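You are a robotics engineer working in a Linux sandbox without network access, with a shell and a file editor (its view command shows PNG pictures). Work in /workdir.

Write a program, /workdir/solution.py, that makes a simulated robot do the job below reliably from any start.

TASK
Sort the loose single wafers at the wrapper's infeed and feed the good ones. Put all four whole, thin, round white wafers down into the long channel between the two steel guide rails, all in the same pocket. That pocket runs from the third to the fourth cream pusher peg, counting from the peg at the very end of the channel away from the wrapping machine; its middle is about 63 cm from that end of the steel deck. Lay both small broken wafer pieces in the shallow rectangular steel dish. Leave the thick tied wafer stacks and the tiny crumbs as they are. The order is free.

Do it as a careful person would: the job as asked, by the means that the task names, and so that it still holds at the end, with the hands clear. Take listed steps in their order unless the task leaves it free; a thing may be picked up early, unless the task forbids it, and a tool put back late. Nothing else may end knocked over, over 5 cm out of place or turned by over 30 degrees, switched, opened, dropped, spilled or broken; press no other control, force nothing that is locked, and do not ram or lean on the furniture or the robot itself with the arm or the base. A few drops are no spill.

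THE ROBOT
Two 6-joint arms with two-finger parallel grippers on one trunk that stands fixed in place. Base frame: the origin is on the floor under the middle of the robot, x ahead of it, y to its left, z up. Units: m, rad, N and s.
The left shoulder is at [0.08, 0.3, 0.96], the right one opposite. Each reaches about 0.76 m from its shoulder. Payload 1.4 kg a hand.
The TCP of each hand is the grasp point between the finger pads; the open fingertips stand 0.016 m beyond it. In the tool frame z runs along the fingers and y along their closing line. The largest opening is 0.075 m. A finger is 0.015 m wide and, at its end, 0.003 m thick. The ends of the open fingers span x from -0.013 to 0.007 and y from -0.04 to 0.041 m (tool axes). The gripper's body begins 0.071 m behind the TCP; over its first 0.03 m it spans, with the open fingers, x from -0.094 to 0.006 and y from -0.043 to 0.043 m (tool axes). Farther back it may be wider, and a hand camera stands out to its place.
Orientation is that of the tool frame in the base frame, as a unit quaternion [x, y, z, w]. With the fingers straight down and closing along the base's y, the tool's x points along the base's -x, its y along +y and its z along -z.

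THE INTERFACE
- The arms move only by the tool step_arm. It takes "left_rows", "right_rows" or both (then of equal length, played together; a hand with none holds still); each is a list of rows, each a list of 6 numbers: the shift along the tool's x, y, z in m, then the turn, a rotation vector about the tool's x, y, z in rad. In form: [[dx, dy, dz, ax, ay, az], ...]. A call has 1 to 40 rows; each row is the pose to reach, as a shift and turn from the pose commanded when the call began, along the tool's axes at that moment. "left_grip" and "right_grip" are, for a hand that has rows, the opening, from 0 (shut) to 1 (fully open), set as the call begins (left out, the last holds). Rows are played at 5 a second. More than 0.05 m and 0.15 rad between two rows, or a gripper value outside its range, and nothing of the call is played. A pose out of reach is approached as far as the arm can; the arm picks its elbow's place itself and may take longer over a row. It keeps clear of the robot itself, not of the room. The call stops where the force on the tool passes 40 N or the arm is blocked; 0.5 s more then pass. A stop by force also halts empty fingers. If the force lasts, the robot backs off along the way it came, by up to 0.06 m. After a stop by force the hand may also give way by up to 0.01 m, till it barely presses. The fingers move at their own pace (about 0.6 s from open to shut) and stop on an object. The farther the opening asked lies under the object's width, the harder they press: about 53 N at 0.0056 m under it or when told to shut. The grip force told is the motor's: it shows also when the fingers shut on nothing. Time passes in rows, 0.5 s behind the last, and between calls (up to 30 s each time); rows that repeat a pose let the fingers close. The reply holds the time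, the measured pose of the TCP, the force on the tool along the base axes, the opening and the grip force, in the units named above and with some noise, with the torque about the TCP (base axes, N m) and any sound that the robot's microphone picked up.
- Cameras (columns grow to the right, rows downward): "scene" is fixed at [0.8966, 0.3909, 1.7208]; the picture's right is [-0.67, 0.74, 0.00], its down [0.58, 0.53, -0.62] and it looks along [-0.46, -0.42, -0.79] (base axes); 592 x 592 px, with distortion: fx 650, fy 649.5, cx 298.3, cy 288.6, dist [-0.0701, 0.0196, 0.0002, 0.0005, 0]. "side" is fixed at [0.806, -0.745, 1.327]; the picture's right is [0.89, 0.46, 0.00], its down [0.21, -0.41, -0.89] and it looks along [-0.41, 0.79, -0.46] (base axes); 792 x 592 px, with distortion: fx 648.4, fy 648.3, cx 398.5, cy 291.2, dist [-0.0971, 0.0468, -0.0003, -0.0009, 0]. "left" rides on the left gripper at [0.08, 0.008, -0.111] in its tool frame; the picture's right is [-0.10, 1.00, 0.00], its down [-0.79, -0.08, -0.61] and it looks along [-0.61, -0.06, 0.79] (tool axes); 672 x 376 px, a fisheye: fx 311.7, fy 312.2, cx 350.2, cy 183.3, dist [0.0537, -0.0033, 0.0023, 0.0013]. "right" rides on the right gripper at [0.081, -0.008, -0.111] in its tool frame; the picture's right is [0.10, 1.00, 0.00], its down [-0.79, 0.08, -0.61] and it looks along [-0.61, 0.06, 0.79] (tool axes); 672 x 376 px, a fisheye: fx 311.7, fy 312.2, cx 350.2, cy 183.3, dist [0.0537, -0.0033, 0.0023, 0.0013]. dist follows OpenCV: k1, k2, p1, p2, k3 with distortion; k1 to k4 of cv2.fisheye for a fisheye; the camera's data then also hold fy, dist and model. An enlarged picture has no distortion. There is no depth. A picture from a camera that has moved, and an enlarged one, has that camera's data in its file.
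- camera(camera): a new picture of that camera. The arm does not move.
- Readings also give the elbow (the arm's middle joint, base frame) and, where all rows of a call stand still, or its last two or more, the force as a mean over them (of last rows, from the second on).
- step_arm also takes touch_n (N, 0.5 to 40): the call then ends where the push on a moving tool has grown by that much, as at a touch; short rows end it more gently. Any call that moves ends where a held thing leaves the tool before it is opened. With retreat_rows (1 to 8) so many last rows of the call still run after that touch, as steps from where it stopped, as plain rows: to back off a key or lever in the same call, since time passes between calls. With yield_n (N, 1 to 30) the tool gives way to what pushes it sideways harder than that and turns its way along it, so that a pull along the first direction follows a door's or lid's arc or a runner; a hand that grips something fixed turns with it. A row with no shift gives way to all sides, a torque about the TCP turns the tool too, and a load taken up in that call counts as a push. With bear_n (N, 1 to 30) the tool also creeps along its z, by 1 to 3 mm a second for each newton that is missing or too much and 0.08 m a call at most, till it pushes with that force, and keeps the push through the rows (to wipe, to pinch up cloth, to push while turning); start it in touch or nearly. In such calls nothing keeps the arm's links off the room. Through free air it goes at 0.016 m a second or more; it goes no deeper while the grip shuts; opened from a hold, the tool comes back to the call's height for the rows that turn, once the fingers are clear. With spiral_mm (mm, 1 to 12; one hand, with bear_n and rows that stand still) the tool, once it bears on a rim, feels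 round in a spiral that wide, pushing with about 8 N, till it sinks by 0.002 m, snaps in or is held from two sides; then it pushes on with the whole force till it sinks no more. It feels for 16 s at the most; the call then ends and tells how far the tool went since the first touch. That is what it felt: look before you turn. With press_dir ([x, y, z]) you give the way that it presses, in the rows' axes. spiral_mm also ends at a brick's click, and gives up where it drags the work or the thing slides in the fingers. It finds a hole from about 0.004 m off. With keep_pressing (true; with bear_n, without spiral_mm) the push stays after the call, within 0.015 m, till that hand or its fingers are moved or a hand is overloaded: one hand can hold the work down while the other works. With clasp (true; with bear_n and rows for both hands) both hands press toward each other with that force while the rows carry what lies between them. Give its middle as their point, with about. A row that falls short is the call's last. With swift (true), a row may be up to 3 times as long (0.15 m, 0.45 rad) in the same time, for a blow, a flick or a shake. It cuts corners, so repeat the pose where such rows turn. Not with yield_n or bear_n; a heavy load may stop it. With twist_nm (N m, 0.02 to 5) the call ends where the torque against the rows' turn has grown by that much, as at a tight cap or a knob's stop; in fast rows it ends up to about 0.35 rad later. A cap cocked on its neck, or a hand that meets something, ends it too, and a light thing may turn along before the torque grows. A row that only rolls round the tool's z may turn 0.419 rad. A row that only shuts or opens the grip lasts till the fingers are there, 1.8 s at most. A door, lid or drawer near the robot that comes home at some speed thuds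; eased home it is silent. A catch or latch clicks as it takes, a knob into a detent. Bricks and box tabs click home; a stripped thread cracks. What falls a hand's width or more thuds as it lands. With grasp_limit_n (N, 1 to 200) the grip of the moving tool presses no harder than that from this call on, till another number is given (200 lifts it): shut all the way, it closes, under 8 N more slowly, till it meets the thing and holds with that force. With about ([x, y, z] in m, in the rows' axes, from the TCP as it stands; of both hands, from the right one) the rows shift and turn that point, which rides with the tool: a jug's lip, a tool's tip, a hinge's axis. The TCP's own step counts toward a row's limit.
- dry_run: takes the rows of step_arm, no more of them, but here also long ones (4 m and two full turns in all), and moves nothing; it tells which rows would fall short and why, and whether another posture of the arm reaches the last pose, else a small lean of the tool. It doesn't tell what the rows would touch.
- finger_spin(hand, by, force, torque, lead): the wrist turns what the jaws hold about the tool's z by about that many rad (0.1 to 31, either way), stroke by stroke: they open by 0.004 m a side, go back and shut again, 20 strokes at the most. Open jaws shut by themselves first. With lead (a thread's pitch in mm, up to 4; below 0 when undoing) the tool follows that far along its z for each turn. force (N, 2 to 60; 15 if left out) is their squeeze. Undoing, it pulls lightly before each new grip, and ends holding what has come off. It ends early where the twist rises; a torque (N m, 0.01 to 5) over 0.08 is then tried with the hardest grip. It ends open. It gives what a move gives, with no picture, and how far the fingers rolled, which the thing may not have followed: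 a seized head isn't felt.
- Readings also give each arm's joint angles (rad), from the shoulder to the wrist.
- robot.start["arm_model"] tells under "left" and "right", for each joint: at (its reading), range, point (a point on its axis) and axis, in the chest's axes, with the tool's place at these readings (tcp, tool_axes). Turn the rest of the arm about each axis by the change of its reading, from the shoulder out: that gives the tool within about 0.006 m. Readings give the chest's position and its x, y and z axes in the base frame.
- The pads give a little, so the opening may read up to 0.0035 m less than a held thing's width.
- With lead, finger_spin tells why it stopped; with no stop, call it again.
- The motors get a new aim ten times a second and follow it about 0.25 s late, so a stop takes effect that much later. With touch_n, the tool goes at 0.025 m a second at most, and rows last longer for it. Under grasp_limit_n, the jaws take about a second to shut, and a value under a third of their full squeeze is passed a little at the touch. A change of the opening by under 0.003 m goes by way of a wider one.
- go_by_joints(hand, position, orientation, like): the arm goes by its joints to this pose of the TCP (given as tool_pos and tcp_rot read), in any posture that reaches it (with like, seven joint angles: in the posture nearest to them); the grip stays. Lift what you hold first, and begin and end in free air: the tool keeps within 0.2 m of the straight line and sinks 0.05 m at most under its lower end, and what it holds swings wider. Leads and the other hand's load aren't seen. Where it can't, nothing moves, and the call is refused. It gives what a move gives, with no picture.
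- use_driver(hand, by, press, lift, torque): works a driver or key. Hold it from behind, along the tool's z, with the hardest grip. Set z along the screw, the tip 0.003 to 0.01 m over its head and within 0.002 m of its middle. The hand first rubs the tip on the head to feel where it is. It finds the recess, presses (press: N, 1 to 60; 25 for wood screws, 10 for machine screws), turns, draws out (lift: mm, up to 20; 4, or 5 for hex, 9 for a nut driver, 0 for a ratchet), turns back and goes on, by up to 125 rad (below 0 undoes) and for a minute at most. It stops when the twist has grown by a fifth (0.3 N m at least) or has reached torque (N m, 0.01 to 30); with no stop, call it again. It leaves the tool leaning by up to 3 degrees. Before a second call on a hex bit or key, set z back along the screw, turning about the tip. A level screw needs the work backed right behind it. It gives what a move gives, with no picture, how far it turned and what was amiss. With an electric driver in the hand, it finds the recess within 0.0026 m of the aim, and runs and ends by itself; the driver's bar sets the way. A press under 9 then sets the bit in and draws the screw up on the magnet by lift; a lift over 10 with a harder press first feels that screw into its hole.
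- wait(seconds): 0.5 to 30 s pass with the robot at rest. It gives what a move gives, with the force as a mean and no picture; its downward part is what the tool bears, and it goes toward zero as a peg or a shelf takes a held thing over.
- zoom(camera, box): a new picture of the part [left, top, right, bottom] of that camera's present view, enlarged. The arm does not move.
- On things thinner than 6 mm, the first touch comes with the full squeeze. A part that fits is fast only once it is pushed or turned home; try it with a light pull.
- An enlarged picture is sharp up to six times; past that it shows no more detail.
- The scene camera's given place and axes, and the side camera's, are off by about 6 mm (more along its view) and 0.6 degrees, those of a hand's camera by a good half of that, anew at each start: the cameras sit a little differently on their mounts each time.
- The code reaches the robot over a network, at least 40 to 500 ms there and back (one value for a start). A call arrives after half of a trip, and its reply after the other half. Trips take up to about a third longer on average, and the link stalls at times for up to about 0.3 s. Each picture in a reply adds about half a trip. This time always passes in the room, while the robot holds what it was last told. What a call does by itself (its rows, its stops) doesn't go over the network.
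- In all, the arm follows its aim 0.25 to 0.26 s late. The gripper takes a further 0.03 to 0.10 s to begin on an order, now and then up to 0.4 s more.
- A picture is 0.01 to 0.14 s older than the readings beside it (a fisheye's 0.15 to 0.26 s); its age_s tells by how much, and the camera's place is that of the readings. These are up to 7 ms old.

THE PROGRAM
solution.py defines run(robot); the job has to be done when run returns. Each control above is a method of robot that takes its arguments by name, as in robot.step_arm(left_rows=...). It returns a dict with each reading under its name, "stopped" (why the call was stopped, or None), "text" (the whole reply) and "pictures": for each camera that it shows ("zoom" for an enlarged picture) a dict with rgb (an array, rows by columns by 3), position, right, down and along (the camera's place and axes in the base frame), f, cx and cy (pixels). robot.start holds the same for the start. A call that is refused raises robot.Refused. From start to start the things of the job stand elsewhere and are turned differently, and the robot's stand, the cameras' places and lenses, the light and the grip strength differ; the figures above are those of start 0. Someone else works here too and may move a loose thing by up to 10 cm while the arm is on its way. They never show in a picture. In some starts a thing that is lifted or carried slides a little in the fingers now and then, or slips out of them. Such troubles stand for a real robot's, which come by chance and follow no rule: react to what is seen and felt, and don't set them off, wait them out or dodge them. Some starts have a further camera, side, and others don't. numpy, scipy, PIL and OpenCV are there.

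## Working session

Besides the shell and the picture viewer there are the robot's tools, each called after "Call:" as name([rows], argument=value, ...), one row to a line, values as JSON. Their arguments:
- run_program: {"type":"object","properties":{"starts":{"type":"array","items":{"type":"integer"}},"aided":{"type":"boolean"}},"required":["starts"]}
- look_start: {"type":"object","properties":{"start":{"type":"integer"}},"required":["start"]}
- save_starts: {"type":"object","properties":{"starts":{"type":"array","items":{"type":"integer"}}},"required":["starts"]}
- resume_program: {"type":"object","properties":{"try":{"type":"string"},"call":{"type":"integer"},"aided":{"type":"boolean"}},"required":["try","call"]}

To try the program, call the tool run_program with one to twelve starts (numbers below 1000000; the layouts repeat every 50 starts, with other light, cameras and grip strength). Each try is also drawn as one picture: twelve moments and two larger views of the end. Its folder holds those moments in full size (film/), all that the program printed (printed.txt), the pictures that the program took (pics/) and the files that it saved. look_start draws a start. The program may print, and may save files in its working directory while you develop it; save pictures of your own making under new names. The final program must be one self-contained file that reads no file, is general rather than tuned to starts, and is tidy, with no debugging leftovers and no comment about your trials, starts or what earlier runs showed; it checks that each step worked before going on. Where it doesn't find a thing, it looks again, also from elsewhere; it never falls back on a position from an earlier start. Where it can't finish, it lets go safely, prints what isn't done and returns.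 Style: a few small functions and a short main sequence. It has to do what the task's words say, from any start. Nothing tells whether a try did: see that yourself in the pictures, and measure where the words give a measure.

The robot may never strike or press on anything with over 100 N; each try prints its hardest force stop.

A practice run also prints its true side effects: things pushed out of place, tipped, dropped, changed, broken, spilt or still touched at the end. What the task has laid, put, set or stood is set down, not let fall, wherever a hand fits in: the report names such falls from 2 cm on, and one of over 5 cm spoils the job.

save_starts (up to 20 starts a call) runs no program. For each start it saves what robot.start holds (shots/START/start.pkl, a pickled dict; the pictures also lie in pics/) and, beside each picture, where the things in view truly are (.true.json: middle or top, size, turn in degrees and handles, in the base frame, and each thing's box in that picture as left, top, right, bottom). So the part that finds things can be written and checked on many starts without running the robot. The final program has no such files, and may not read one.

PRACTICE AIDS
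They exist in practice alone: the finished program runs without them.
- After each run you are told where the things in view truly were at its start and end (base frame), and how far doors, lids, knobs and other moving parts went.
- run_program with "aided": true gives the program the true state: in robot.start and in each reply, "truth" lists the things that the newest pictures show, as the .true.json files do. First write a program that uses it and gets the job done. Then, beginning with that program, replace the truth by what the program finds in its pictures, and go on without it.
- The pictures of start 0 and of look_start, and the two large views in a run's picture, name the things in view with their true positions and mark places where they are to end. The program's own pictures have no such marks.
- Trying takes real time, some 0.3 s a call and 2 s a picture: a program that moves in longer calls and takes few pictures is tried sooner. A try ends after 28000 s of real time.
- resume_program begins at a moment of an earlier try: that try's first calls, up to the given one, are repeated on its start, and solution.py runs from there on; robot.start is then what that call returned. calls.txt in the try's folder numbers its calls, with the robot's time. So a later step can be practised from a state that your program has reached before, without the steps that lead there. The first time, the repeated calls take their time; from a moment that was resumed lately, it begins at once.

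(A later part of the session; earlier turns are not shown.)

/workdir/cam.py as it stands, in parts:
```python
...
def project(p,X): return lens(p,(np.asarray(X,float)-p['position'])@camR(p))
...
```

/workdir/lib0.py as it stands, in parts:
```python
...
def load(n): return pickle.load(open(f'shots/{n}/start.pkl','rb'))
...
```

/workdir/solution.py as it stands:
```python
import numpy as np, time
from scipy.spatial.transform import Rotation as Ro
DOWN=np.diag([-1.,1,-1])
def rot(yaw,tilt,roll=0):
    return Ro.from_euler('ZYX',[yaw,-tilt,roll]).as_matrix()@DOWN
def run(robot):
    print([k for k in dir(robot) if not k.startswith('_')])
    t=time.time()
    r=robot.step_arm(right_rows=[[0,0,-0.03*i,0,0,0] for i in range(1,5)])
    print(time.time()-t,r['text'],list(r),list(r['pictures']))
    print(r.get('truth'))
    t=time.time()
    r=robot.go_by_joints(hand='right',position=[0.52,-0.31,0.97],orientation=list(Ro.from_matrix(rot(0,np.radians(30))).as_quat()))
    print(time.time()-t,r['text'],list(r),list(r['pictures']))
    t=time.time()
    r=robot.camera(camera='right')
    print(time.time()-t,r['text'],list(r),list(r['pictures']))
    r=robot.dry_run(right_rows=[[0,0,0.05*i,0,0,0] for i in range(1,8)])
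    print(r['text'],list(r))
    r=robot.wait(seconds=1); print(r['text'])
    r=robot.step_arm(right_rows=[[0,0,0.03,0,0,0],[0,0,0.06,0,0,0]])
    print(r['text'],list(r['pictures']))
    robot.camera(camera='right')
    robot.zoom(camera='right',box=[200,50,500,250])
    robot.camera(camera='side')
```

View /workdir/my/m.png

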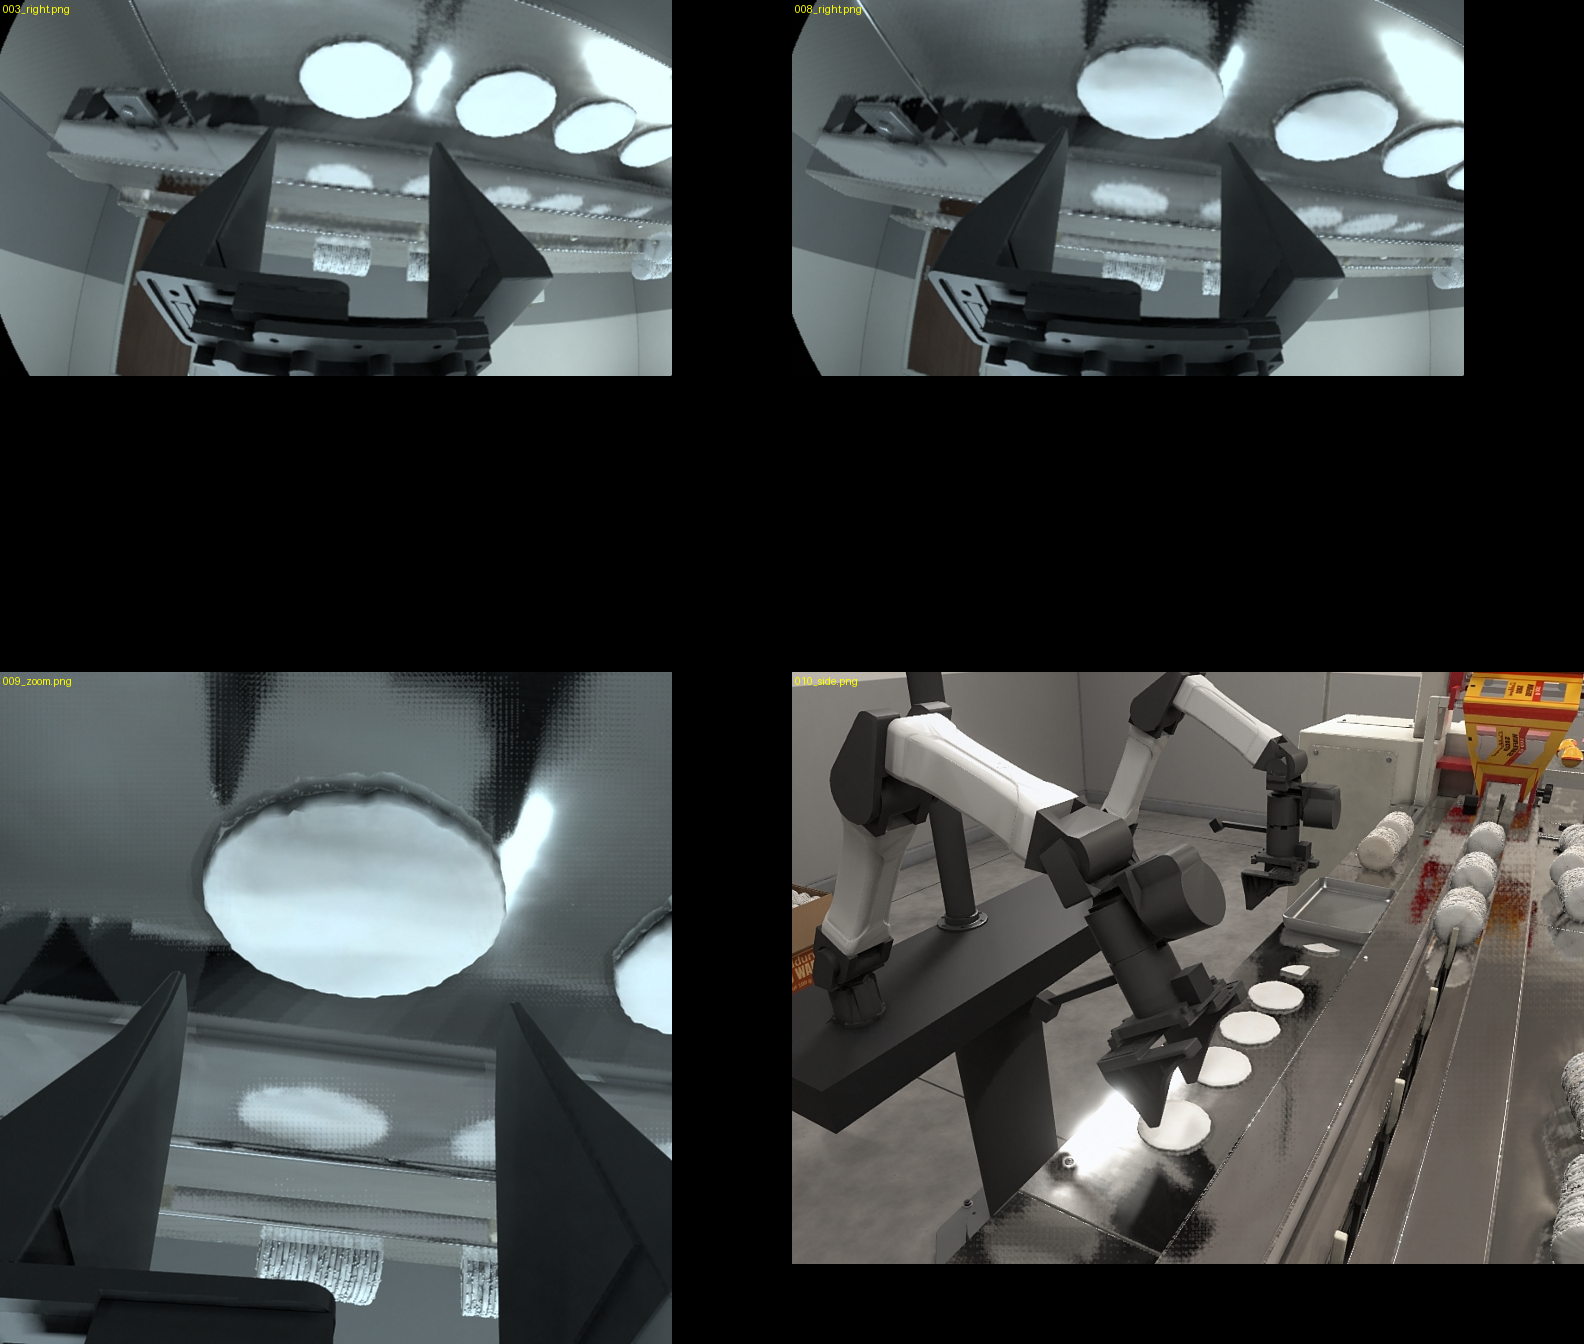

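```bash
cd /workdir; cat > base.py <<'E'
import numpy as np, time, pickle, cv2
from scipy.spatial.transform import Rotation as Ro
DOWN=np.diag([-1.,1,-1])
D=np.radians
def rot(yaw,tilt,roll=0):
    return Ro.from_euler('ZXY',[yaw,roll,-tilt]).as_matrix()@DOWN
def angles(R):
    a=Ro.from_matrix(R@DOWN).as_euler('ZXY',degrees=True); return np.array([a[0],-a[2],a[1]]).round(1)
TIP=np.array([0.0,0,0.016])
LOG=[]
class Arm:
    def __init__(s,robot,hand):
        s.robot,s.hand=robot,hand; s.take(robot.start); s.cp,s.cR=s.p.copy(),s.R.copy(); s.sy=.3 if hand=='left' else -.3
    def take(s,r):
        h=s.hand; s.r=r; s.p=np.array(r[h+'_tool_pos']); s.R=Ro.from_quat(r[h+'_tcp_rot']).as_matrix(); s.q=np.array(r[h+'_joint angles']); s.w=r[h+'_gripper_width']; s.F=r[h+'_wrist_force']
    def az(s,p): return np.arctan2(p[1]-s.sy,p[0]-.06)
    def jump(s,tip,R):
        p=np.asarray(tip)-R@TIP
        s.take(s.robot.go_by_joints(hand=s.hand,position=list(map(float,p)),orientation=list(map(float,Ro.from_matrix(R).as_quat())))); s.cp,s.cR=p,R
    def move(s,tip,R=None,step=0.03,grip=None,hold=0,**kw):
        R=s.cR if R is None else R
        p=np.asarray(tip)-R@TIP
        d=s.cR.T@(p-s.cp); a=Ro.from_matrix(s.cR.T@R).as_rotvec()
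        n=int(min(40-hold,max(1,np.ceil(np.linalg.norm(d)/step),np.ceil(np.linalg.norm(a)/0.12))))
        rows=[list(map(float,np.r_[d,a]*min(1,(i+1)/n))) for i in range(n+hold)]
        kw[s.hand+'_rows']=rows
        if grip is not None: kw[s.hand+'_grip']=float(grip)
        r=s.robot.step_arm(**kw); s.take(r); s.cp,s.cR=p,R
        if r['stopped']: print('STOP',r['stopped']); s.cp,s.cR=s.p.copy(),s.R.copy()
        return r
    @property
    def tip(s): return s.p+s.R@TIP
    @property
    def ctip(s): return s.cp+s.cR@TIP
    def say(s,tag=''):
        print(tag,s.hand,'cmd',s.ctip.round(4),angles(s.cR),'tip',s.tip.round(4),angles(s.R),'w',s.w,'gf',s.r[s.hand+'_grip_force'],'F',s.F,'q',s.q, [l for l in s.r['text'].split('\n') if 'sound' in l or 'hear' in l or 'short' in l])
    def look(s,tag='',cam=None,box=None):
        r=s.robot.camera(camera=cam or s.hand) if box is None else s.robot.zoom(camera=cam or s.hand,box=[float(b) for b in box])
        p=list(r['pictures'].values())[0]
        LOG.append(dict(tag=tag,hand=s.hand,cam=cam or s.hand,pic=p,p=s.p,R=s.R,q=s.q,w=s.w,truth=r.get('truth'),cp=s.cp,cR=s.cR)); return p,r.get('truth')
def dump(robot):
    pickle.dump(dict(log=LOG,start=robot.start),open('log.pkl','wb'))
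def things(T,name): return sorted([t for t in T if t['name']==name],key=lambda t:t.get('centre',t.get('top'))[1])
E
cat > e1.py <<'E'
def run(robot):
    T=robot.start['truth']; W=[np.array(t['centre']) for t in things(T,'single sago wafer')]
    for hand,ws in (('right',[W[0],W[1],W[3]]),('left',[W[3],W[2]])):
        a=Arm(robot,hand); home=a.tip.copy()
        a.move(a.tip+[0,0,0.12])
        for w in ws:
            for tilt,dx,h in ((30,-0.06,0.12),(42,-0.02,0.03)):
                R=rot(a.az(w)*0.7,D(tilt))
                a.move(w+[dx,0,h],R,hold=2); a.say(); a.look()
        a.move(home+[0,0,0.12],rot(0,0))
    dump(robot)
E
cat base.py e1.py > solution.py
```

```text
(no output)
```

Call:
run_program(starts=[0,1,5,8], aided=true)

```text
start 0: the program ran to its end; ended at 36 s after 24 calls; force stops 0; side effects: none; picture: runs/006_start0/film.png
truly, at the start (base frame, m): broken wafer middle [0.553, 0.063, 0.882], turned 90.0 degrees; wafer dish top [0.555, 0.299, 0.883], turned 90.0 degrees; broken wafer middle [0.567, 0.147, 0.882], turned -131.0 degrees; single sago wafer middle [0.555, -0.021, 0.882], turned 90.0 degrees; tail feed pocket top [0.75, -0.073, 0.88], turned 90.0 degrees; single sago wafer middle [0.555, -0.111, 0.882], turned 90.0 degrees; single sago wafer middle [0.555, -0.201, 0.882], turned 90.0 degrees; single sago wafer middle [0.557, -0.31, 0.882], turned 130.0 degrees; steel wafer dish middle [0.555, 0.299, 0.892], turned 90.0 degrees; medium tied wafer stack middle [0.55, 0.6, 0.917], turned 90.0 degrees; fanned tied wafer stack middle [0.75, 0.304, 0.916], turned 90.0 degrees; chain pusher middle [0.75, 0.25, 0.882], slid to -0.0 (shut -0.104, open 0.004); chain carrier middle [0.746, -0.277, 0.794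], slid to 0.0 (shut -0.363, open 1.749); chain pusher middle [0.75, -0.395, 0.882], slid to -0.0 (shut -0.104, open 0.004); chain carrier middle [0.746, 0.25, 0.794], slid to 0.0 (shut -0.89, open 1.223); chain carrier middle [0.745, 0.368, 0.794], slid to 0.0 (shut -1.008, open 1.104)
truly, at the end (base frame, m): broken wafer middle [0.553, 0.063, 0.882], turned 90.0 degrees; wafer dish top [0.555, 0.299, 0.883], turned 90.0 degrees; broken wafer middle [0.567, 0.147, 0.882], turned -131.0 degrees; single sago wafer middle [0.566, -0.01, 0.882], turned 91.0 degrees; tail feed pocket top [0.75, -0.073, 0.88], turned 90.0 degrees; single sago wafer middle [0.564, -0.113, 0.882], turned 89.0 degrees; single sago wafer middle [0.555, -0.201, 0.882], turned 90.0 degrees; single sago wafer middle [0.542, -0.398, 0.882], turned 131.0 degrees; steel wafer dish middle [0.555, 0.299, 0.892], turned 90.0 degrees; medium tied wafer stack middle [0.55, 0.6, 0.917], turned 90.0 degrees; fanned tied wafer stack middle [0.75, 0.304, 0.916], turned 90.0 degrees; chain pusher middle [0.75, 0.25, 0.882], slid to -0.0 (shut -0.104, open 0.004); wafer crumb middle [0.652, 0.062, 0.926], turned 95.0 degrees; chain pusher middle [0.75, -0.395, 0.882], slid to -0.0 (shut -0.104, open 0.004); chain pusher middle [0.75, 0.465, 0.882], slid to -0.0 (shut -0.104, open 0.004); chain carrier middle [0.745, 0.368, 0.794], slid to 0.0 (shut -1.008, open 1.104)
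truly, parts that move: chain pusher slides from -104 (shut) to 4 (open) mm: -0 at the start, -0 to -0 on the way, -0 at the end; chain carrier slides from -363 (shut) to 1749 (open) mm: 0 at the start, 0 to 0 on the way, 0 at the end; chain carrier slides from -890 (shut) to 1223 (open) mm: 0 at the start, 0 to 0 on the way, 0 at the end; chain carrier slides from -1008 (shut) to 1104 (open) mm: 0 at the start, 0 to 0 on the way, 0 at the end; chain carrier slides from -793 (shut) to 1320 (open) mm: 0 at the start, 0 to 0 on the way, 0 at the end; chain carrier slides from -244 (shut) to 1868 (open) mm: 0 at the start, 0 to 0 on the way, 0 at the end; chain pusher slides from -4 (shut) to 104 (open) mm: -0 at the start, -0 to -0 on the way, -0 at the end; chain carrier slides from -460 (shut) to 1653 (open) mm: 0 at the start, 0 to 0 on the way, 0 at the end
 right cmd [ 0.497 -0.31   1.002] [-0.8 30.   0. ] tip [ 0.4973 -0.311   0.9995] [-0.9 29.3  0. ] w 0.0751 gf 0.0 F [2.8, 0.2, 1.1] q [-0.026  0.309  0.     1.372  0.949  1.566 -0.009] []
 right cmd [ 0.537 -0.31   0.912] [-0.8 42.   0. ] tip [ 0.538  -0.3098  0.9178] [-0.8 42.6 -0.1] w 0.0751 gf 0.0 F [-0.3, -0.6, 2.4] q [-0.021  0.293  0.     1.827  0.278  1.566 -0.007] []
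 right cmd [ 0.495 -0.201  1.002] [ 7.9 30.   0. ] tip [ 0.4941 -0.2008  1.0026] [ 8.2 30.1  0.2] w 0.0751 gf 0.1 F [-1.5, -0.7, -0.7] q [0.236 0.33  0.    1.335 0.953 1.614 0.082] []
 right cmd [ 0.535 -0.201  0.912] [ 7.9 42.   0. ] tip [ 0.5363 -0.1992  0.9187] [ 7.9 42.7  0.4] w 0.0751 gf 0.1 F [0.0, 0.5, 2.2] q [0.222 0.325 0.    1.782 0.291 1.623 0.065] []
 right cmd [ 0.495 -0.021  1.002] [20.6 30.   0. ] tip [ 0.4933 -0.0191  1.0049] [20.7 30.5  0.2] w 0.0751 gf 0.0 F [-5.4, -3.9, -3.2] q [0.599 0.695 0.    0.768 1.157 1.684 0.206] []
 right cmd [ 0.535 -0.021  0.912] [20.6 42.   0. ] tip [ 0.534  -0.0185  0.9073] [20.7 41.4  0.4] w 0.0751 gf 0.0 F [4.7, 2.7, 0.7] q [0.565 0.599 0.    1.407 0.421 1.7   0.161] []
 left cmd [ 0.495 -0.021  1.002] [-23.1  30.    0. ] tip [ 0.4897 -0.014   1.0031] [-22.7  29.2  -0.7] w 0.0752 gf 0.1 F [-3.4, 2.1, -1.5] q [0.651 0.946 0.    0.305 1.393 1.684 0.229] ["left hand out of reach, approached as far as the arm can: row 12 (row 12: the arm can't take that pose from this posture; short by 0.007 m and 0.017 rad)"]
 left cmd [ 0.535 -0.021  0.912] [-23.1  42.    0. ] tip [ 0.5259 -0.0137  0.8975] [-22.8  40.   -0.2] w 0.0752 gf 0.0 F [-0.3, 0.4, -2.4] q [0.625 0.674 0.    1.311 0.473 1.714 0.176] []
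 left cmd [ 0.495 -0.111  1.002] [-27.8  30.    0. ] tip [ 0.5062 -0.0659  0.953 ] [-25.7  32.5   0.6] w 0.0752 gf 0.0 F [3.3, -2.6, -2.0] q [0.717 1.073 0.    0.298 1.222 1.721 0.222] ["left hand out of reach, approached as far as the arm can: row 4 (row 4: the arm can't take that pose from this posture; short by 0.024 m and 0.035 rad)"]
 left cmd [ 0.535 -0.111  0.912] [-27.8  42.    0. ] tip [ 0.5513 -0.0709  0.8871] [-25.5  47.1  -0.1] w 0.0752 gf 0.1 F [-6.2, 4.4, -1.2] q [0.686 0.819 0.    1.176 0.339 1.744 0.168] []

start 1: the program ran to its end; ended at 33 s after 24 calls; force stops 0; side effects: none; picture: runs/006_start1/film.png
truly, at the start (base frame, m): broken wafer middle [0.453, 0.044, 0.882], turned 90.0 degrees; wafer dish top [0.44, 0.307, 0.883], turned 80.0 degrees; broken wafer middle [0.473, 0.106, 0.882], turned 29.0 degrees; single sago wafer middle [0.474, -0.028, 0.882], turned 168.0 degrees; tail feed pocket top [0.65, -0.073, 0.88], turned 90.0 degrees; single sago wafer middle [0.455, -0.13, 0.882], turned 90.0 degrees; single sago wafer middle [0.455, -0.22, 0.882], turned 90.0 degrees; single sago wafer middle [0.45, -0.323, 0.882], turned -134.0 degrees; steel wafer dish middle [0.44, 0.307, 0.892], turned 80.0 degrees; medium tied wafer stack middle [0.45, 0.6, 0.917], turned 90.0 degrees; fanned tied wafer stack middle [0.65, 0.304, 0.916], turned 90.0 degrees; chain pusher middle [0.65, 0.25, 0.882], slid to -0.0 (shut -0.104, open 0.004); chain carrier middle [0.646, -0.277, 0.794], slid to 0.0 (shut -0.363, open 1.749); chain pusher middle [0.65, -0.395, 0.882], slid to -0.0 (shut -0.104, open 0.004); chain carrier middle [0.646, 0.25, 0.794], slid to 0.0 (shut -0.89, open 1.223); chain pusher middle [0.65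, -0.277, 0.782], slid to -0.0 (shut -0.004, open 0.104)
truly, at the end (base frame, m): broken wafer middle [0.453, 0.044, 0.882], turned 90.0 degrees; wafer dish top [0.44, 0.307, 0.883], turned 80.0 degrees; broken wafer middle [0.473, 0.106, 0.882], turned 29.0 degrees; single sago wafer middle [0.474, -0.028, 0.882], turned 168.0 degrees; tail feed pocket top [0.65, -0.073, 0.88], turned 90.0 degrees; single sago wafer middle [0.455, -0.13, 0.882], turned 90.0 degrees; single sago wafer middle [0.455, -0.22, 0.882], turned 90.0 degrees; single sago wafer middle [0.45, -0.323, 0.882], turned -134.0 degrees; steel wafer dish middle [0.44, 0.307, 0.892], turned 80.0 degrees; medium tied wafer stack middle [0.45, 0.6, 0.917], turned 90.0 degrees; wafer crumb middle [0.552, 0.062, 0.926], turned 95.0 degrees; fanned tied wafer stack middle [0.65, 0.304, 0.916], turned 90.0 degrees; chain pusher middle [0.65, 0.25, 0.882], slid to -0.0 (shut -0.104, open 0.004); chain pusher middle [0.65, -0.395, 0.882], slid to -0.0 (shut -0.104, open 0.004); chain pusher middle [0.65, -0.18, 0.882], slid to -0.0 (shut -0.104, open 0.004); chain pusher middle [0.65, 0.465, 0.882], slid to -0.0 (shut -0.104, open 0.004)
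truly, parts that move: chain pusher slides from -104 (shut) to 4 (open) mm: -0 at the start, -0 to -0 on the way, -0 at the end; chain carrier slides from -363 (shut) to 1749 (open) mm: 0 at the start, 0 to 0 on the way, 0 at the end; chain carrier slides from -890 (shut) to 1223 (open) mm: 0 at the start, 0 to 0 on the way, 0 at the end; chain pusher slides from -4 (shut) to 104 (open) mm: -0 at the start, -0 to -0 on the way, -0 at the end; chain carrier slides from -1008 (shut) to 1104 (open) mm: 0 at the start, 0 to 0 on the way, 0 at the end; chain carrier slides from -244 (shut) to 1868 (open) mm: 0 at the start, 0 to 0 on the way, 0 at the end; chain carrier slides from -460 (shut) to 1653 (open) mm: 0 at the start, 0 to 0 on the way, 0 at the end; chain carrier slides from -578 (shut) to 1534 (open) mm: 0 at the start, 0 to 0 on the way, 0 at the end
 right cmd [ 0.39  -0.323  1.002] [-2.4 30.   0. ] tip [ 0.3897 -0.3215  1.0026] [-2.3 29.4 -0.1] w 0.0749 gf 0.0 F [0.3, 0.3, 0.1] q [-0.07  -0.106  0.     1.819  0.916  1.559 -0.024] []
 right cmd [ 0.43  -0.323  0.912] [-2.4 42.   0. ] tip [ 0.4303 -0.3245  0.916 ] [-2.3 42.2 -0.1] w 0.0749 gf 0.0 F [1.0, 0.1, 1.7] q [-0.073 -0.094  0.     2.26   0.239  1.55  -0.026] []
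 right cmd [ 0.395 -0.22   1.002] [ 8. 30.  0.] tip [ 0.3926 -0.2195  1.0029] [ 8.4 30.1 -0. ] w 0.0749 gf 0.1 F [-2.7, -1.0, -3.2] q [ 0.253 -0.072  0.     1.791  0.901  1.625  0.093] []
 right cmd [ 0.435 -0.22   0.912] [ 8. 42.  0.] tip [ 0.4349 -0.2192  0.9156] [ 8.2 42.4  0.3] w 0.0749 gf 0.0 F [-0.1, 0.8, 1.1] q [ 0.232 -0.047  0.     2.22   0.229  1.628  0.068] []
 right cmd [ 0.414 -0.028  1.002] [23.3 30.   0. ] tip [ 0.4136 -0.0308  1.0044] [23.6 30.2  0.1] w 0.0749 gf 0.1 F [-3.8, -4.0, -2.3] q [0.682 0.335 0.    1.319 0.976 1.705 0.237] []
 right cmd [ 0.454 -0.028  0.912] [23.3 42.   0. ] tip [ 0.4521 -0.0271  0.9137] [23.5 41.6  0.4] w 0.0749 gf 0.1 F [1.6, 2.7, 0.0] q [0.649 0.318 0.    1.799 0.311 1.724 0.185] []
 left cmd [ 0.414 -0.028  1.002] [-26.9  30.    0. ] tip [ 0.4117 -0.0275  1.0025] [-26.7  29.9  -0.5] w 0.0749 gf 0.1 F [-0.4, 0.3, 0.5] q [0.78  0.506 0.    1.079 1.052 1.719 0.279] []
 left cmd [ 0.454 -0.028  0.912] [-26.9  42.    0. ] tip [ 0.453  -0.0315  0.9107] [-27.1  41.6  -0.2] w 0.0749 gf 0.2 F [2.3, -2.0, 0.5] q [0.745 0.457 0.    1.613 0.365 1.747 0.208] []
 left cmd [ 0.395 -0.13   1.002] [-33.2  30.   -0. ] tip [ 0.399  -0.1231  0.9989] [-33.1  31.3   0.1] w 0.0749 gf 0.0 F [-0.3, 0.4, 0.9] q [0.932 0.946 0.    0.335 1.342 1.754 0.305] ["left hand out of reach, approached as far as the arm can: row 5 (row 5: the arm can't take that pose from this posture; short by 0.009 m and 0.017 rad)"]
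 left cmd [ 0.435 -0.13   0.912] [-33.2  42.    0. ] tip [ 0.4367 -0.1255  0.9004] [-33.2  41.9  -0.2] w 0.0749 gf 0.1 F [3.9, -4.8, -0.2] q [0.894 0.681 0.    1.304 0.45  1.775 0.239] []

start 5: the program ran to its end; ended at 30 s after 24 calls; force stops 0; side effects: none; picture: runs/006_start5/film.png
truly, at the start (base frame, m): broken wafer middle [0.518, 0.138, 0.882], turned 88.0 degrees; wafer dish top [0.537, 0.38, 0.883], turned 90.0 degrees; broken wafer middle [0.529, 0.225, 0.882], turned 90.0 degrees; single sago wafer middle [0.537, 0.06, 0.882], turned 90.0 degrees; tail feed pocket top [0.75, 0.027, 0.88], turned 90.0 degrees; single sago wafer middle [0.537, -0.03, 0.882], turned 90.0 degrees; single sago wafer middle [0.537, -0.12, 0.882], turned 90.0 degrees; single sago wafer middle [0.537, -0.21, 0.882], turned 90.0 degrees; steel wafer dish middle [0.537, 0.38, 0.892], turned 90.0 degrees; chain pusher middle [0.75, -0.295, 0.882], slid to -0.0 (shut -0.104, open 0.004); chain pusher middle [0.75, 0.35, 0.882], slid to -0.0 (shut -0.104, open 0.004); chain carrier middle [0.746, -0.295, 0.794], slid to 0.0 (shut -0.244, open 1.868); chain carrier middle [0.745, 0.253, 0.794], slid to 0.0 (shut -0.793, open 1.32); fanned tied wafer stack middle [0.75, 0.404, 0.916], turned 90.0 degrees; chain carrier middle [0.746, -0.177, 0.794], slid to 0.0 (shut -0.363, open 1.749); chain pusher middle [0.75, 0.135, 0.882], slid to -0.0 (shut -0.104, open 0.004)
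truly, at the end (base frame, m): broken wafer middle [0.518, 0.138, 0.882], turned 88.0 degrees; wafer dish top [0.537, 0.38, 0.883], turned 90.0 degrees; broken wafer middle [0.529, 0.225, 0.882], turned 90.0 degrees; single sago wafer middle [0.537, 0.06, 0.882], turned 90.0 degrees; tail feed pocket top [0.75, 0.027, 0.88], turned 90.0 degrees; single sago wafer middle [0.537, -0.03, 0.882], turned 90.0 degrees; single sago wafer middle [0.537, -0.12, 0.882], turned 90.0 degrees; single sago wafer middle [0.537, -0.21, 0.882], turned 90.0 degrees; steel wafer dish middle [0.537, 0.38, 0.892], turned 90.0 degrees; wafer crumb middle [0.652, 0.162, 0.926], turned 95.0 degrees; chain pusher middle [0.75, -0.295, 0.882], slid to -0.0 (shut -0.104, open 0.004); chain pusher middle [0.75, 0.35, 0.882], slid to -0.0 (shut -0.104, open 0.004); fanned tied wafer stack middle [0.75, 0.404, 0.916], turned 90.0 degrees; chain carrier middle [0.746, -0.295, 0.794], slid to 0.0 (shut -0.244, open 1.868); chain pusher middle [0.75, 0.135, 0.882], slid to -0.0 (shut -0.104, open 0.004); chain carrier middle [0.745, 0.253, 0.794], slid to 0.0 (shut -0.793, open 1.32)
truly, parts that move: chain pusher slides from -104 (shut) to 4 (open) mm: -0 at the start, -0 to -0 on the way, -0 at the end; chain carrier slides from -244 (shut) to 1868 (open) mm: 0 at the start, 0 to 0 on the way, 0 at the end; chain carrier slides from -793 (shut) to 1320 (open) mm: 0 at the start, 0 to 0 on the way, 0 at the end; chain carrier slides from -363 (shut) to 1749 (open) mm: 0 at the start, 0 to 0 on the way, 0 at the end; chain carrier slides from -675 (shut) to 1438 (open) mm: 0 at the start, 0 to 0 on the way, 0 at the end; chain carrier slides from -460 (shut) to 1653 (open) mm: 0 at the start,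 0 to 0 on the way, 0 at the end; chain carrier slides from -578 (shut) to 1534 (open) mm: 0 at the start, 0 to 0 on the way, 0 at the end
 right cmd [ 0.477 -0.21   1.002] [ 7.5 30.   0. ] tip [ 0.4792 -0.2094  0.998 ] [ 7.3 29.4 -0. ] w 0.075 gf 0.1 F [4.8, 0.7, 2.1] q [0.223 0.272 0.    1.426 0.932 1.618 0.082] []
 right cmd [ 0.517 -0.21   0.912] [ 7.5 42.   0. ] tip [ 0.5196 -0.2074  0.9182] [ 7.7 42.9  0.2] w 0.075 gf 0.1 F [-0.5, 1.0, 2.4] q [0.213 0.258 0.    1.873 0.262 1.62  0.058] []
 right cmd [ 0.477 -0.12   1.002] [14.5 30.   0. ] tip [ 0.4764 -0.1207  1.0038] [14.8 30.4  0.3] w 0.075 gf 0.2 F [-1.8, -2.9, -2.7] q [0.426 0.361 0.    1.288 0.965 1.651 0.147] []
 right cmd [ 0.517 -0.12   0.912] [14.5 42.   0. ] tip [ 0.5175 -0.1163  0.915 ] [14.8 42.3  0.1] w 0.075 gf 0.0 F [0.5, 1.0, 1.8] q [0.408 0.358 0.    1.747 0.304 1.672 0.113] []
 right cmd [0.477 0.06  1.002] [25.9 30.   0. ] tip [0.4807 0.0493 1.0038] [25.6 32.4  0.4] w 0.075 gf 0.1 F [-4.6, -4.0, -2.2] q [0.721 0.935 0.    0.344 1.314 1.712 0.236] ["right hand out of reach, approached as far as the arm can: row 7 (row 7: the arm can't take that pose from this posture; short by 0.014 m and 0.017 rad)"]
 right cmd [0.517 0.06  0.912] [25.9 42.   0. ] tip [0.5198 0.0526 0.9014] [25.6 42.6  0.2] w 0.075 gf 0.1 F [7.7, 7.3, 2.7] q [0.691 0.71  0.    1.257 0.445 1.731 0.183] []
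 left cmd [0.477 0.06  1.002] [-18.7  30.    0. ] tip [0.4728 0.0613 1.0014] [-19.   29.5  -0.2] w 0.0747 gf 0.1 F [-6.0, 3.4, -2.8] q [0.546 0.489 0.    1.108 1.038 1.674 0.188] []
 left cmd [0.517 0.06  0.912] [-18.7  42.    0. ] tip [0.5156 0.0571 0.91  ] [-19.   41.7  -0.3] w 0.0747 gf 0.0 F [3.5, -2.2, 0.6] q [0.522 0.457 0.    1.618 0.344 1.693 0.147] []
 left cmd [ 0.477 -0.03   1.002] [-24.3  30.    0. ] tip [ 0.4791 -0.0293  1.0049] [-24.4  30.4   0. ] w 0.0747 gf 0.2 F [-4.3, 3.8, -2.0] q [0.693 0.862 0.    0.466 1.299 1.705 0.232] []
 left cmd [ 0.517 -0.03   0.912] [-24.3  42.    0. ] tip [ 0.5153 -0.0317  0.9049] [-24.4  41.1   0. ] w 0.0747 gf 0.0 F [7.4, -5.9, 0.9] q [0.667 0.661 0.    1.311 0.468 1.728 0.182] []

start 8: the program ran to its end; ended at 32 s after 24 calls; force stops 0; side effects: none; picture: runs/006_start8/film.png
truly, at the start (base frame, m): broken wafer middle [0.45, 0.095, 0.882], turned 133.0 degrees; wafer dish top [0.432, 0.444, 0.883], turned 89.0 degrees; broken wafer middle [0.46, 0.158, 0.882], turned 25.0 degrees; single sago wafer middle [0.437, 0.004, 0.882], turned 91.0 degrees; tail feed pocket top [0.65, -0.023, 0.88], turned 90.0 degrees; single sago wafer middle [0.455, -0.098, 0.882], turned 90.0 degrees; single sago wafer middle [0.455, -0.188, 0.882], turned 90.0 degrees; single sago wafer middle [0.455, -0.278, 0.882], turned 90.0 degrees; steel wafer dish middle [0.432, 0.444, 0.892], turned 89.0 degrees; chain pusher middle [0.65, 0.3, 0.882], slid to -0.0 (shut -0.104, open 0.004); chain pusher middle [0.65, -0.345, 0.882], slid to -0.0 (shut -0.104, open 0.004); fanned tied wafer stack middle [0.65, 0.354, 0.916], turned 90.0 degrees; chain carrier middle [0.646, -0.345, 0.794], slid to 0.0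 (shut -0.244, open 1.868); chain carrier middle [0.646, -0.227, 0.794], slid to 0.0 (shut -0.363, open 1.749); chain carrier middle [0.646, 0.418, 0.794], slid to 0.0 (shut -1.008, open 1.104); medium tied wafer stack middle [0.45, 0.65, 0.917], turned 90.0 degrees
truly, at the end (base frame, m): broken wafer middle [0.45, 0.095, 0.882], turned 133.0 degrees; wafer dish top [0.432, 0.444, 0.883], turned 89.0 degrees; broken wafer middle [0.46, 0.158, 0.882], turned 25.0 degrees; single sago wafer middle [0.437, 0.004, 0.882], turned 91.0 degrees; tail feed pocket top [0.65, -0.023, 0.88], turned 90.0 degrees; single sago wafer middle [0.455, -0.098, 0.882], turned 90.0 degrees; single sago wafer middle [0.455, -0.188, 0.882], turned 90.0 degrees; single sago wafer middle [0.455, -0.278, 0.882], turned 90.0 degrees; steel wafer dish middle [0.432, 0.444, 0.892], turned 89.0 degrees; wafer crumb middle [0.552, 0.112, 0.926], turned 95.0 degrees; fanned tied wafer stack middle [0.65, 0.354, 0.916], turned 90.0 degrees; chain pusher middle [0.65, 0.3, 0.882], slid to -0.0 (shut -0.104, open 0.004); chain pusher middle [0.65, -0.345, 0.882], slid to -0.0 (shut -0.104, open 0.004); medium tied wafer stack middle [0.45, 0.65, 0.917], turned 90.0 degrees; chain carrier middle [0.646, -0.345, 0.794], slid to 0.0 (shut -0.244, open 1.868); chain pusher middle [0.65, -0.13, 0.882], slid to -0.0 (shut -0.104, open 0.004)
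truly, parts that move: chain pusher slides from -104 (shut) to 4 (open) mm: -0 at the start, -0 to -0 on the way, -0 at the end; chain carrier slides from -244 (shut) to 1868 (open) mm: 0 at the start, 0 to 0 on the way, 0 at the end; chain carrier slides from -363 (shut) to 1749 (open) mm: 0 at the start, 0 to 0 on the way, 0 at the end; chain carrier slides from -1008 (shut) to 1104 (open) mm: 0 at the start, 0 to 0 on the way, 0 at the end; chain carrier slides from -460 (shut) to 1653 (open) mm: 0 at the start, 0 to 0 on the way, 0 at the end; chain carrier slides from -578 (shut) to 1534 (open) mm: 0 at the start, 0 to 0 on the way, 0 at the end; chain carrier slides from -675 (shut) to 1438 (open) mm: 0 at the start, 0 to 0 on the way, 0 at the end
 right cmd [ 0.395 -0.278  1.002] [ 2.2 30.   0. ] tip [ 0.3956 -0.2779  1.0007] [ 2.1 29.4  0.5] w 0.075 gf 0.0 F [0.6, -0.1, 0.1] q [ 0.065 -0.086  0.     1.806  0.908  1.576  0.028] []
 right cmd [ 0.435 -0.278  0.912] [ 2.2 42.   0. ] tip [ 0.4373 -0.2768  0.9158] [ 2.  42.2  0.2] w 0.075 gf 0.0 F [-0.2, 0.9, 0.9] q [ 0.068 -0.066  0.     2.236  0.236  1.59   0.026] []
 right cmd [ 0.395 -0.188  1.002] [11.1 30.   0. ] tip [ 0.3948 -0.1873  1.0006] [11.1 30.2  0.1] w 0.075 gf 0.0 F [-1.8, -2.1, -2.5] q [ 0.347 -0.031  0.     1.759  0.892  1.646  0.134] []
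 right cmd [ 0.435 -0.188  0.912] [11.1 42.   0. ] tip [ 0.4358 -0.1863  0.9149] [11.  42.5  0.1] w 0.075 gf 0.0 F [1.0, 1.6, 0.8] q [ 0.323 -0.01   0.     2.187  0.227  1.656  0.098] []
 right cmd [0.377 0.004 1.002] [27.2 30.   0. ] tip [0.3766 0.0039 1.0029] [27.1 30.1  0. ] w 0.075 gf 0.2 F [-3.0, -3.3, -2.6] q [0.805 0.321 0.    1.344 0.977 1.733 0.29 ] []
 right cmd [0.417 0.004 0.912] [27.2 42.   0. ] tip [0.4174 0.0084 0.911 ] [27.4 41.8  0.4] w 0.075 gf 0.1 F [3.6, 2.6, 2.3] q [0.763 0.3   0.    1.831 0.298 1.756 0.218] []
 left cmd [0.377 0.004 1.002] [-26.7  30.    0. ] tip [0.3744 0.0058 1.0032] [-26.5  29.5  -0.4] w 0.0749 gf 0.1 F [-3.2, 3.4, -2.2] q [0.787 0.293 0.    1.374 0.981 1.721 0.288] []
 left cmd [0.417 0.004 0.912] [-26.7  42.    0. ] tip [0.4177 0.0014 0.9147] [-26.8  42.1  -0.3] w 0.0749 gf 0.0 F [1.1, -2.0, 1.5] q [0.745 0.272 0.    1.857 0.297 1.751 0.213] []
 left cmd [ 0.395 -0.098  1.002] [-31.7  30.    0. ] tip [ 0.398  -0.0967  1.0049] [-31.5  30.4   0. ] w 0.0749 gf 0.0 F [-5.1, 7.4, -3.5] q [0.901 0.756 0.    0.66  1.222 1.745 0.307] []
 left cmd [ 0.435 -0.098  0.912] [-31.7  42.    0. ] tip [ 0.4341 -0.0983  0.9061] [-31.9  41.2  -0. ] w 0.0749 gf 0.0 F [2.5, -3.9, 0.2] q [0.864 0.595 0.    1.415 0.435 1.772 0.236] []
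```

```bash
cd /workdir; ls runs/006_start0; cat > fitcam.py <<'E'
from cam import *
import pickle
from scipy.spatial.transform import Rotation as Ro
from scipy.optimize import least_squares
from scipy.ndimage import map_coordinates, gaussian_filter
def posed(p,x,pivot):
    r=Ro.from_rotvec(x[3:]).as_matrix(); q=dict(p)
    q['position']=pivot+r@(p['position']-pivot)+x[:3]
    for k in ('right','down','along'): q[k]=r@p[k]
    return q
def fit(e,T):
    p=e['pic']; g=gaussian_filter(p['rgb'].astype(float).mean(2),0.7); H,Wd=g.shape
    C=[np.array(t['centre'])+[0,0,0.002] for t in T if t['name']=='single sago wafer']
    a=np.linspace(0,2*np.pi,48,endpoint=False); n=np.stack([np.cos(a),np.sin(a),0*a],1)
    P=np.concatenate([c+0.0365*n for c in C]); N=np.concatenate([n for c in C])
    piv=e['p']
    def samp(uv): return map_coordinates(g,[uv[...,1],uv[...,0]],order=1,mode='nearest')
    ui=project(p,P-0.004*N); uo=project(p,P+0.004*N)
    best=(-1,)
    for du in range(-40,41,2):
        for dv in range(-40,41,2):
            s=np.clip(samp(ui+[du,dv])-samp(uo+[du,dv]),-30,80).mean()
            if s>best[0]: best=(s,du,dv)
    tgt=project(p,P)+best[1:]
    ok=(tgt[:,0]>3)&(tgt[:,0]<Wd-3)&(tgt[:,1]>3)&(tgt[:,1]<H-3)
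    x=least_squares(lambda x:np.r_[(project(posed(p,x,piv),P)-tgt)[ok].ravel(),x[:3]*3000,x[3:]*300],np.zeros(6)).x
    for rng in (12,8,5,3,3):
        q=posed(p,x,piv); u=project(q,P); t=project(q,P+0.001*np.cross([0,0,1],N))-u; t/=np.linalg.norm(t,axis=1)[:,None]
        nn=np.stack([t[:,1],-t[:,0]],1); nn*=np.sign(((project(q,P+0.001*N)-u)*nn).sum(1))[:,None]
        s=np.arange(-rng,rng+.01,.25); v=samp(u[:,None]+s[None,:,None]*nn[:,None]); d=-np.gradient(v,axis=1)*4
        k=d.argmax(1); tgt=u+s[k][:,None]*nn
        ok=(tgt[:,0]>3)&(tgt[:,0]<Wd-3)&(tgt[:,1]>3)&(tgt[:,1]<H-3)&(d.max(1)>8)
        f=lambda x:np.r_[((project(posed(p,x,piv),P)-tgt)*nn).sum(1)[ok],x[:3]*100,x[3:]*20]
        r=least_squares(f,x,loss='soft_l1',f_scale=0.7); x=r.x
    return x,np.median(np.abs(r.fun)),ok.sum(),posed(p,x,piv),P
if __name__=='__main__':
  import sys
  for d in sys.argv[1:]:
    L=pickle.load(open(d+'/log.pkl','rb')); print(d); ims=[]
    for e in L['log']:
        T=e['truth']
        if len([t for t in T if t['name']=='single sago wafer'])<2: print('few'); continue
        x,res,n,q,P=fit(e,T)
        print(e['hand'][0],e['p'].round(3),'dTCP mm',(x[:3]*1000).round(1),'rot deg',np.degrees(x[3:]).round(1),'tool',np.degrees(e['R'].T@x[3:]).round(1),'res %.2f'%res,n)
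        im=e['pic']['rgb'].copy()
        for u in project(q,P): cv2.circle(im,(int(round(u[0])),int(round(u[1]))),1,(255,0,0))
        ims.append(im)
  Image.fromarray(np.vstack([np.hstack(ims[i:i+2]) for i in range(0,8,2)])).save('my/m.png')
E
python3 fitcam.py runs/006_start{0,1,8,5}
```

```text
calls.txt
film
film.png
log.pkl
pics
printed.txt
solution.py
runs/006_start0
r [ 0.49  -0.311  1.013] dTCP mm [ 6.7 -0.7  3.6] rot deg [-2.   1.4  1.2] tool [ 1.1  1.3 -2.1] res 0.29 182
r [ 0.527 -0.31   0.93 ] dTCP mm [ 3.1 -1.7  3.6] rot deg [-2.   1.   0.5] tool [ 1.2  1.  -1.7] res 0.47 161
r [ 0.486 -0.202  1.016] dTCP mm [ 6.6 -0.9  4.1] rot deg [-2.4  0.8  0.8] tool [ 1.5  1.1 -1.9] res 0.28 163
r [ 0.526 -0.201  0.93 ] dTCP mm [3.  0.2 4. ] rot deg [-2.4  0.6  0.6] tool [ 1.3  1.  -2. ] res 0.29 176
r [ 0.486 -0.022  1.019] dTCP mm [ 6.8 -0.1  1.9] rot deg [-2.8 -0.1  0.7] tool [ 1.9  0.9 -1.9] res 0.29 91
r [ 0.524 -0.022  0.919] dTCP mm [3.7 0.6 0.5] rot deg [-3.1 -0.2  0.1] tool [ 2.2  1.  -2. ] res 0.60 123
l [ 0.483 -0.011  1.017] dTCP mm [ 3.2 -2.6  4.4] rot deg [ 0.3 -0.9 -1.5] tool [ 0.2 -0.7  1.7] res 0.47 188
l [ 0.516 -0.01   0.91 ] dTCP mm [-2.1 -2.   0.6] rot deg [ 0.7 -1.4 -1.9] tool [ 0.3 -1.   2.2] res 0.49 186
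l [ 0.498 -0.062  0.966] dTCP mm [ 4.9 -6.  20.2] rot deg [-1.3 -3.2 -1.5] tool [ 0.6 -3.5  1.3] res 0.50 177
l [ 0.541 -0.066  0.898] dTCP mm [-2.5 -0.5 -0.4] rot deg [ 1.1 -1.6 -1.7] tool [ 0.2 -0.9  2.4] res 0.48 181
runs/006_start1
r [ 0.382 -0.321  1.016] dTCP mm [-6.7  2.5 -1. ] rot deg [-0.9  3.9 -0.9] tool [1.3 3.8 0.3] res 0.27 192
r [ 0.42  -0.324  0.928] dTCP mm [-7.5  3.  -6.4] rot deg [-0.4  3.5 -0.9] tool [1.  3.5 0.3] res 0.34 170
r [ 0.385 -0.221  1.017] dTCP mm [-6.  -3.4 -0.4] rot deg [-1.9  3.4 -1. ] tool [1.7 3.6 0.1] res 0.29 186
r [ 0.424 -0.221  0.927] dTCP mm [-8.2 -1.  -5.3] rot deg [-1.5  3.2 -1. ] tool [1.4 3.4 0. ] res 0.48 192
r [ 0.406 -0.034  1.018] dTCP mm [-3.  -9.   0.1] rot deg [-3.   2.4 -0.9] tool [ 2.   3.4 -0.1] res 0.49 89
r [ 0.442 -0.031  0.926] dTCP mm [-6.9 -6.5 -5.6] rot deg [-3.   2.2 -1.3] tool [ 2.3  3.2 -0.2] res 0.70 119
l [ 0.405 -0.024  1.016] dTCP mm [ -2.1 -12.2   8.9] rot deg [ 0.8 -4.4 -2.3] tool [-1.1 -3.5  3.3] res 0.27 182
l [ 0.444 -0.027  0.923] dTCP mm [ -6.2 -11.9  11.4] rot deg [ 1.2 -4.6 -1.8] tool [-1.2 -3.5  3.5] res 0.48 192
l [ 0.392 -0.119  1.013] dTCP mm [ -3.7 -15.3   9. ] rot deg [ 0.3 -4.4 -2.2] tool [-1.1 -3.5  3.3] res 0.26 143
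l [ 0.428 -0.12   0.912] dTCP mm [ -8.2 -13.3  10.2] rot deg [ 0.8 -4.7 -1.8] tool [-1.1 -3.5  3.5] res 0.50 191
runs/006_start8
r [ 0.388 -0.278  1.015] dTCP mm [-2.5  0.   0. ] rot deg [-1.2  2.1  3.1] tool [-0.5  2.2 -3.2] res 0.25 177
r [ 0.427 -0.277  0.928] dTCP mm [-2.8  0.7 -2.4] rot deg [-1.9  2.   2.9] tool [-0.6  2.1 -3.4] res 0.37 170
r [ 0.387 -0.189  1.014] dTCP mm [-2.4 -1.8  0.4] rot deg [-2.1  2.   2.9] tool [-0.   2.3 -3.4] res 0.29 177
r [ 0.425 -0.188  0.927] dTCP mm [-3.  -0.9 -2.5] rot deg [-2.6  1.8  2.9] tool [-0.3  2.3 -3.6] res 0.49 190
r [0.37  0.    1.017] dTCP mm [-0.  -4.3 -2.7] rot deg [-3.3  1.1  2.7] tool [ 0.8  2.4 -3.6] res 0.49 95
r [0.408 0.003 0.923] dTCP mm [-0.4 -4.1 -5.5] rot deg [-3.9  0.8  2.3] tool [ 0.8  2.5 -3.7] res 0.50 116
l [0.367 0.009 1.017] dTCP mm [-1.4  4.2 -3.3] rot deg [-1.8  0.7  1.7] tool [ 0.8 -0.1 -2.4] res 0.26 192
l [0.408 0.006 0.927] dTCP mm [-3.1  2.7 -3.1] rot deg [-1.9  0.9  1. ] tool [ 0.9 -0.1 -2.1] res 0.46 191
l [ 0.391 -0.092  1.019] dTCP mm [-1.2  4.7 -3.9] rot deg [-1.4  1.2  1.8] tool [ 0.7  0.2 -2.5] res 0.27 162
l [ 0.425 -0.093  0.918] dTCP mm [-4.4  3.9 -4.9] rot deg [-1.6  1.2  1. ] tool [ 0.8  0.1 -2.1] res 0.50 190
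runs/006_start5
r [ 0.471 -0.21   1.012] dTCP mm [ 1.5 -9.3 -6.2] rot deg [-0.2  4.  -1.7] tool [0.5 4.  1.7] res 0.28 179
r [ 0.509 -0.209  0.93 ] dTCP mm [ 1.  -6.9 -9.5] rot deg [ 0.3  3.9 -1.3] tool [0.3 3.8 1.5] res 0.47 184
r [ 0.469 -0.123  1.018] dTCP mm [  2.9 -12.1  -6.1] rot deg [-1.   4.  -1.7] tool [0.8 4.1 1.5] res 0.31 186
r [ 0.507 -0.119  0.927] dTCP mm [  1.1  -9.8 -10. ] rot deg [-0.6  3.9 -1.3] tool [0.5 3.9 1.3] res 0.49 189
r [0.473 0.046 1.017] dTCP mm [  0.8 -18.5 -22.5] rot deg [-3.6  5.1 -2. ] tool [2.  6.2 1.2] res 0.47 141
r [0.51  0.048 0.913] dTCP mm [  2.9 -12.6 -12.7] rot deg [-1.9  3.5 -1.7] tool [1.3 4.  1.1] res 0.51 125
l [0.465 0.064 1.015] dTCP mm [ 5.3 -1.9  2.2] rot deg [ 0.7 -1.7 -2. ] tool [-0.1 -1.4  2.4] res 0.26 192
l [0.505 0.061 0.922] dTCP mm [ 2.4 -2.8  3.6] rot deg [ 1.2 -2.  -2. ] tool [-0.  -1.5  2.6] res 0.44 192
l [ 0.472 -0.026  1.019] dTCP mm [ 5.4 -2.7  2.4] rot deg [ 0.6 -1.5 -2.1] tool [ 0.1 -1.1  2.3] res 0.48 160
l [ 0.506 -0.027  0.917] dTCP mm [ 1.9 -3.3  3.1] rot deg [ 1.  -2.  -1.9] tool [-0.1 -1.4  2.6] res 0.48 189
```

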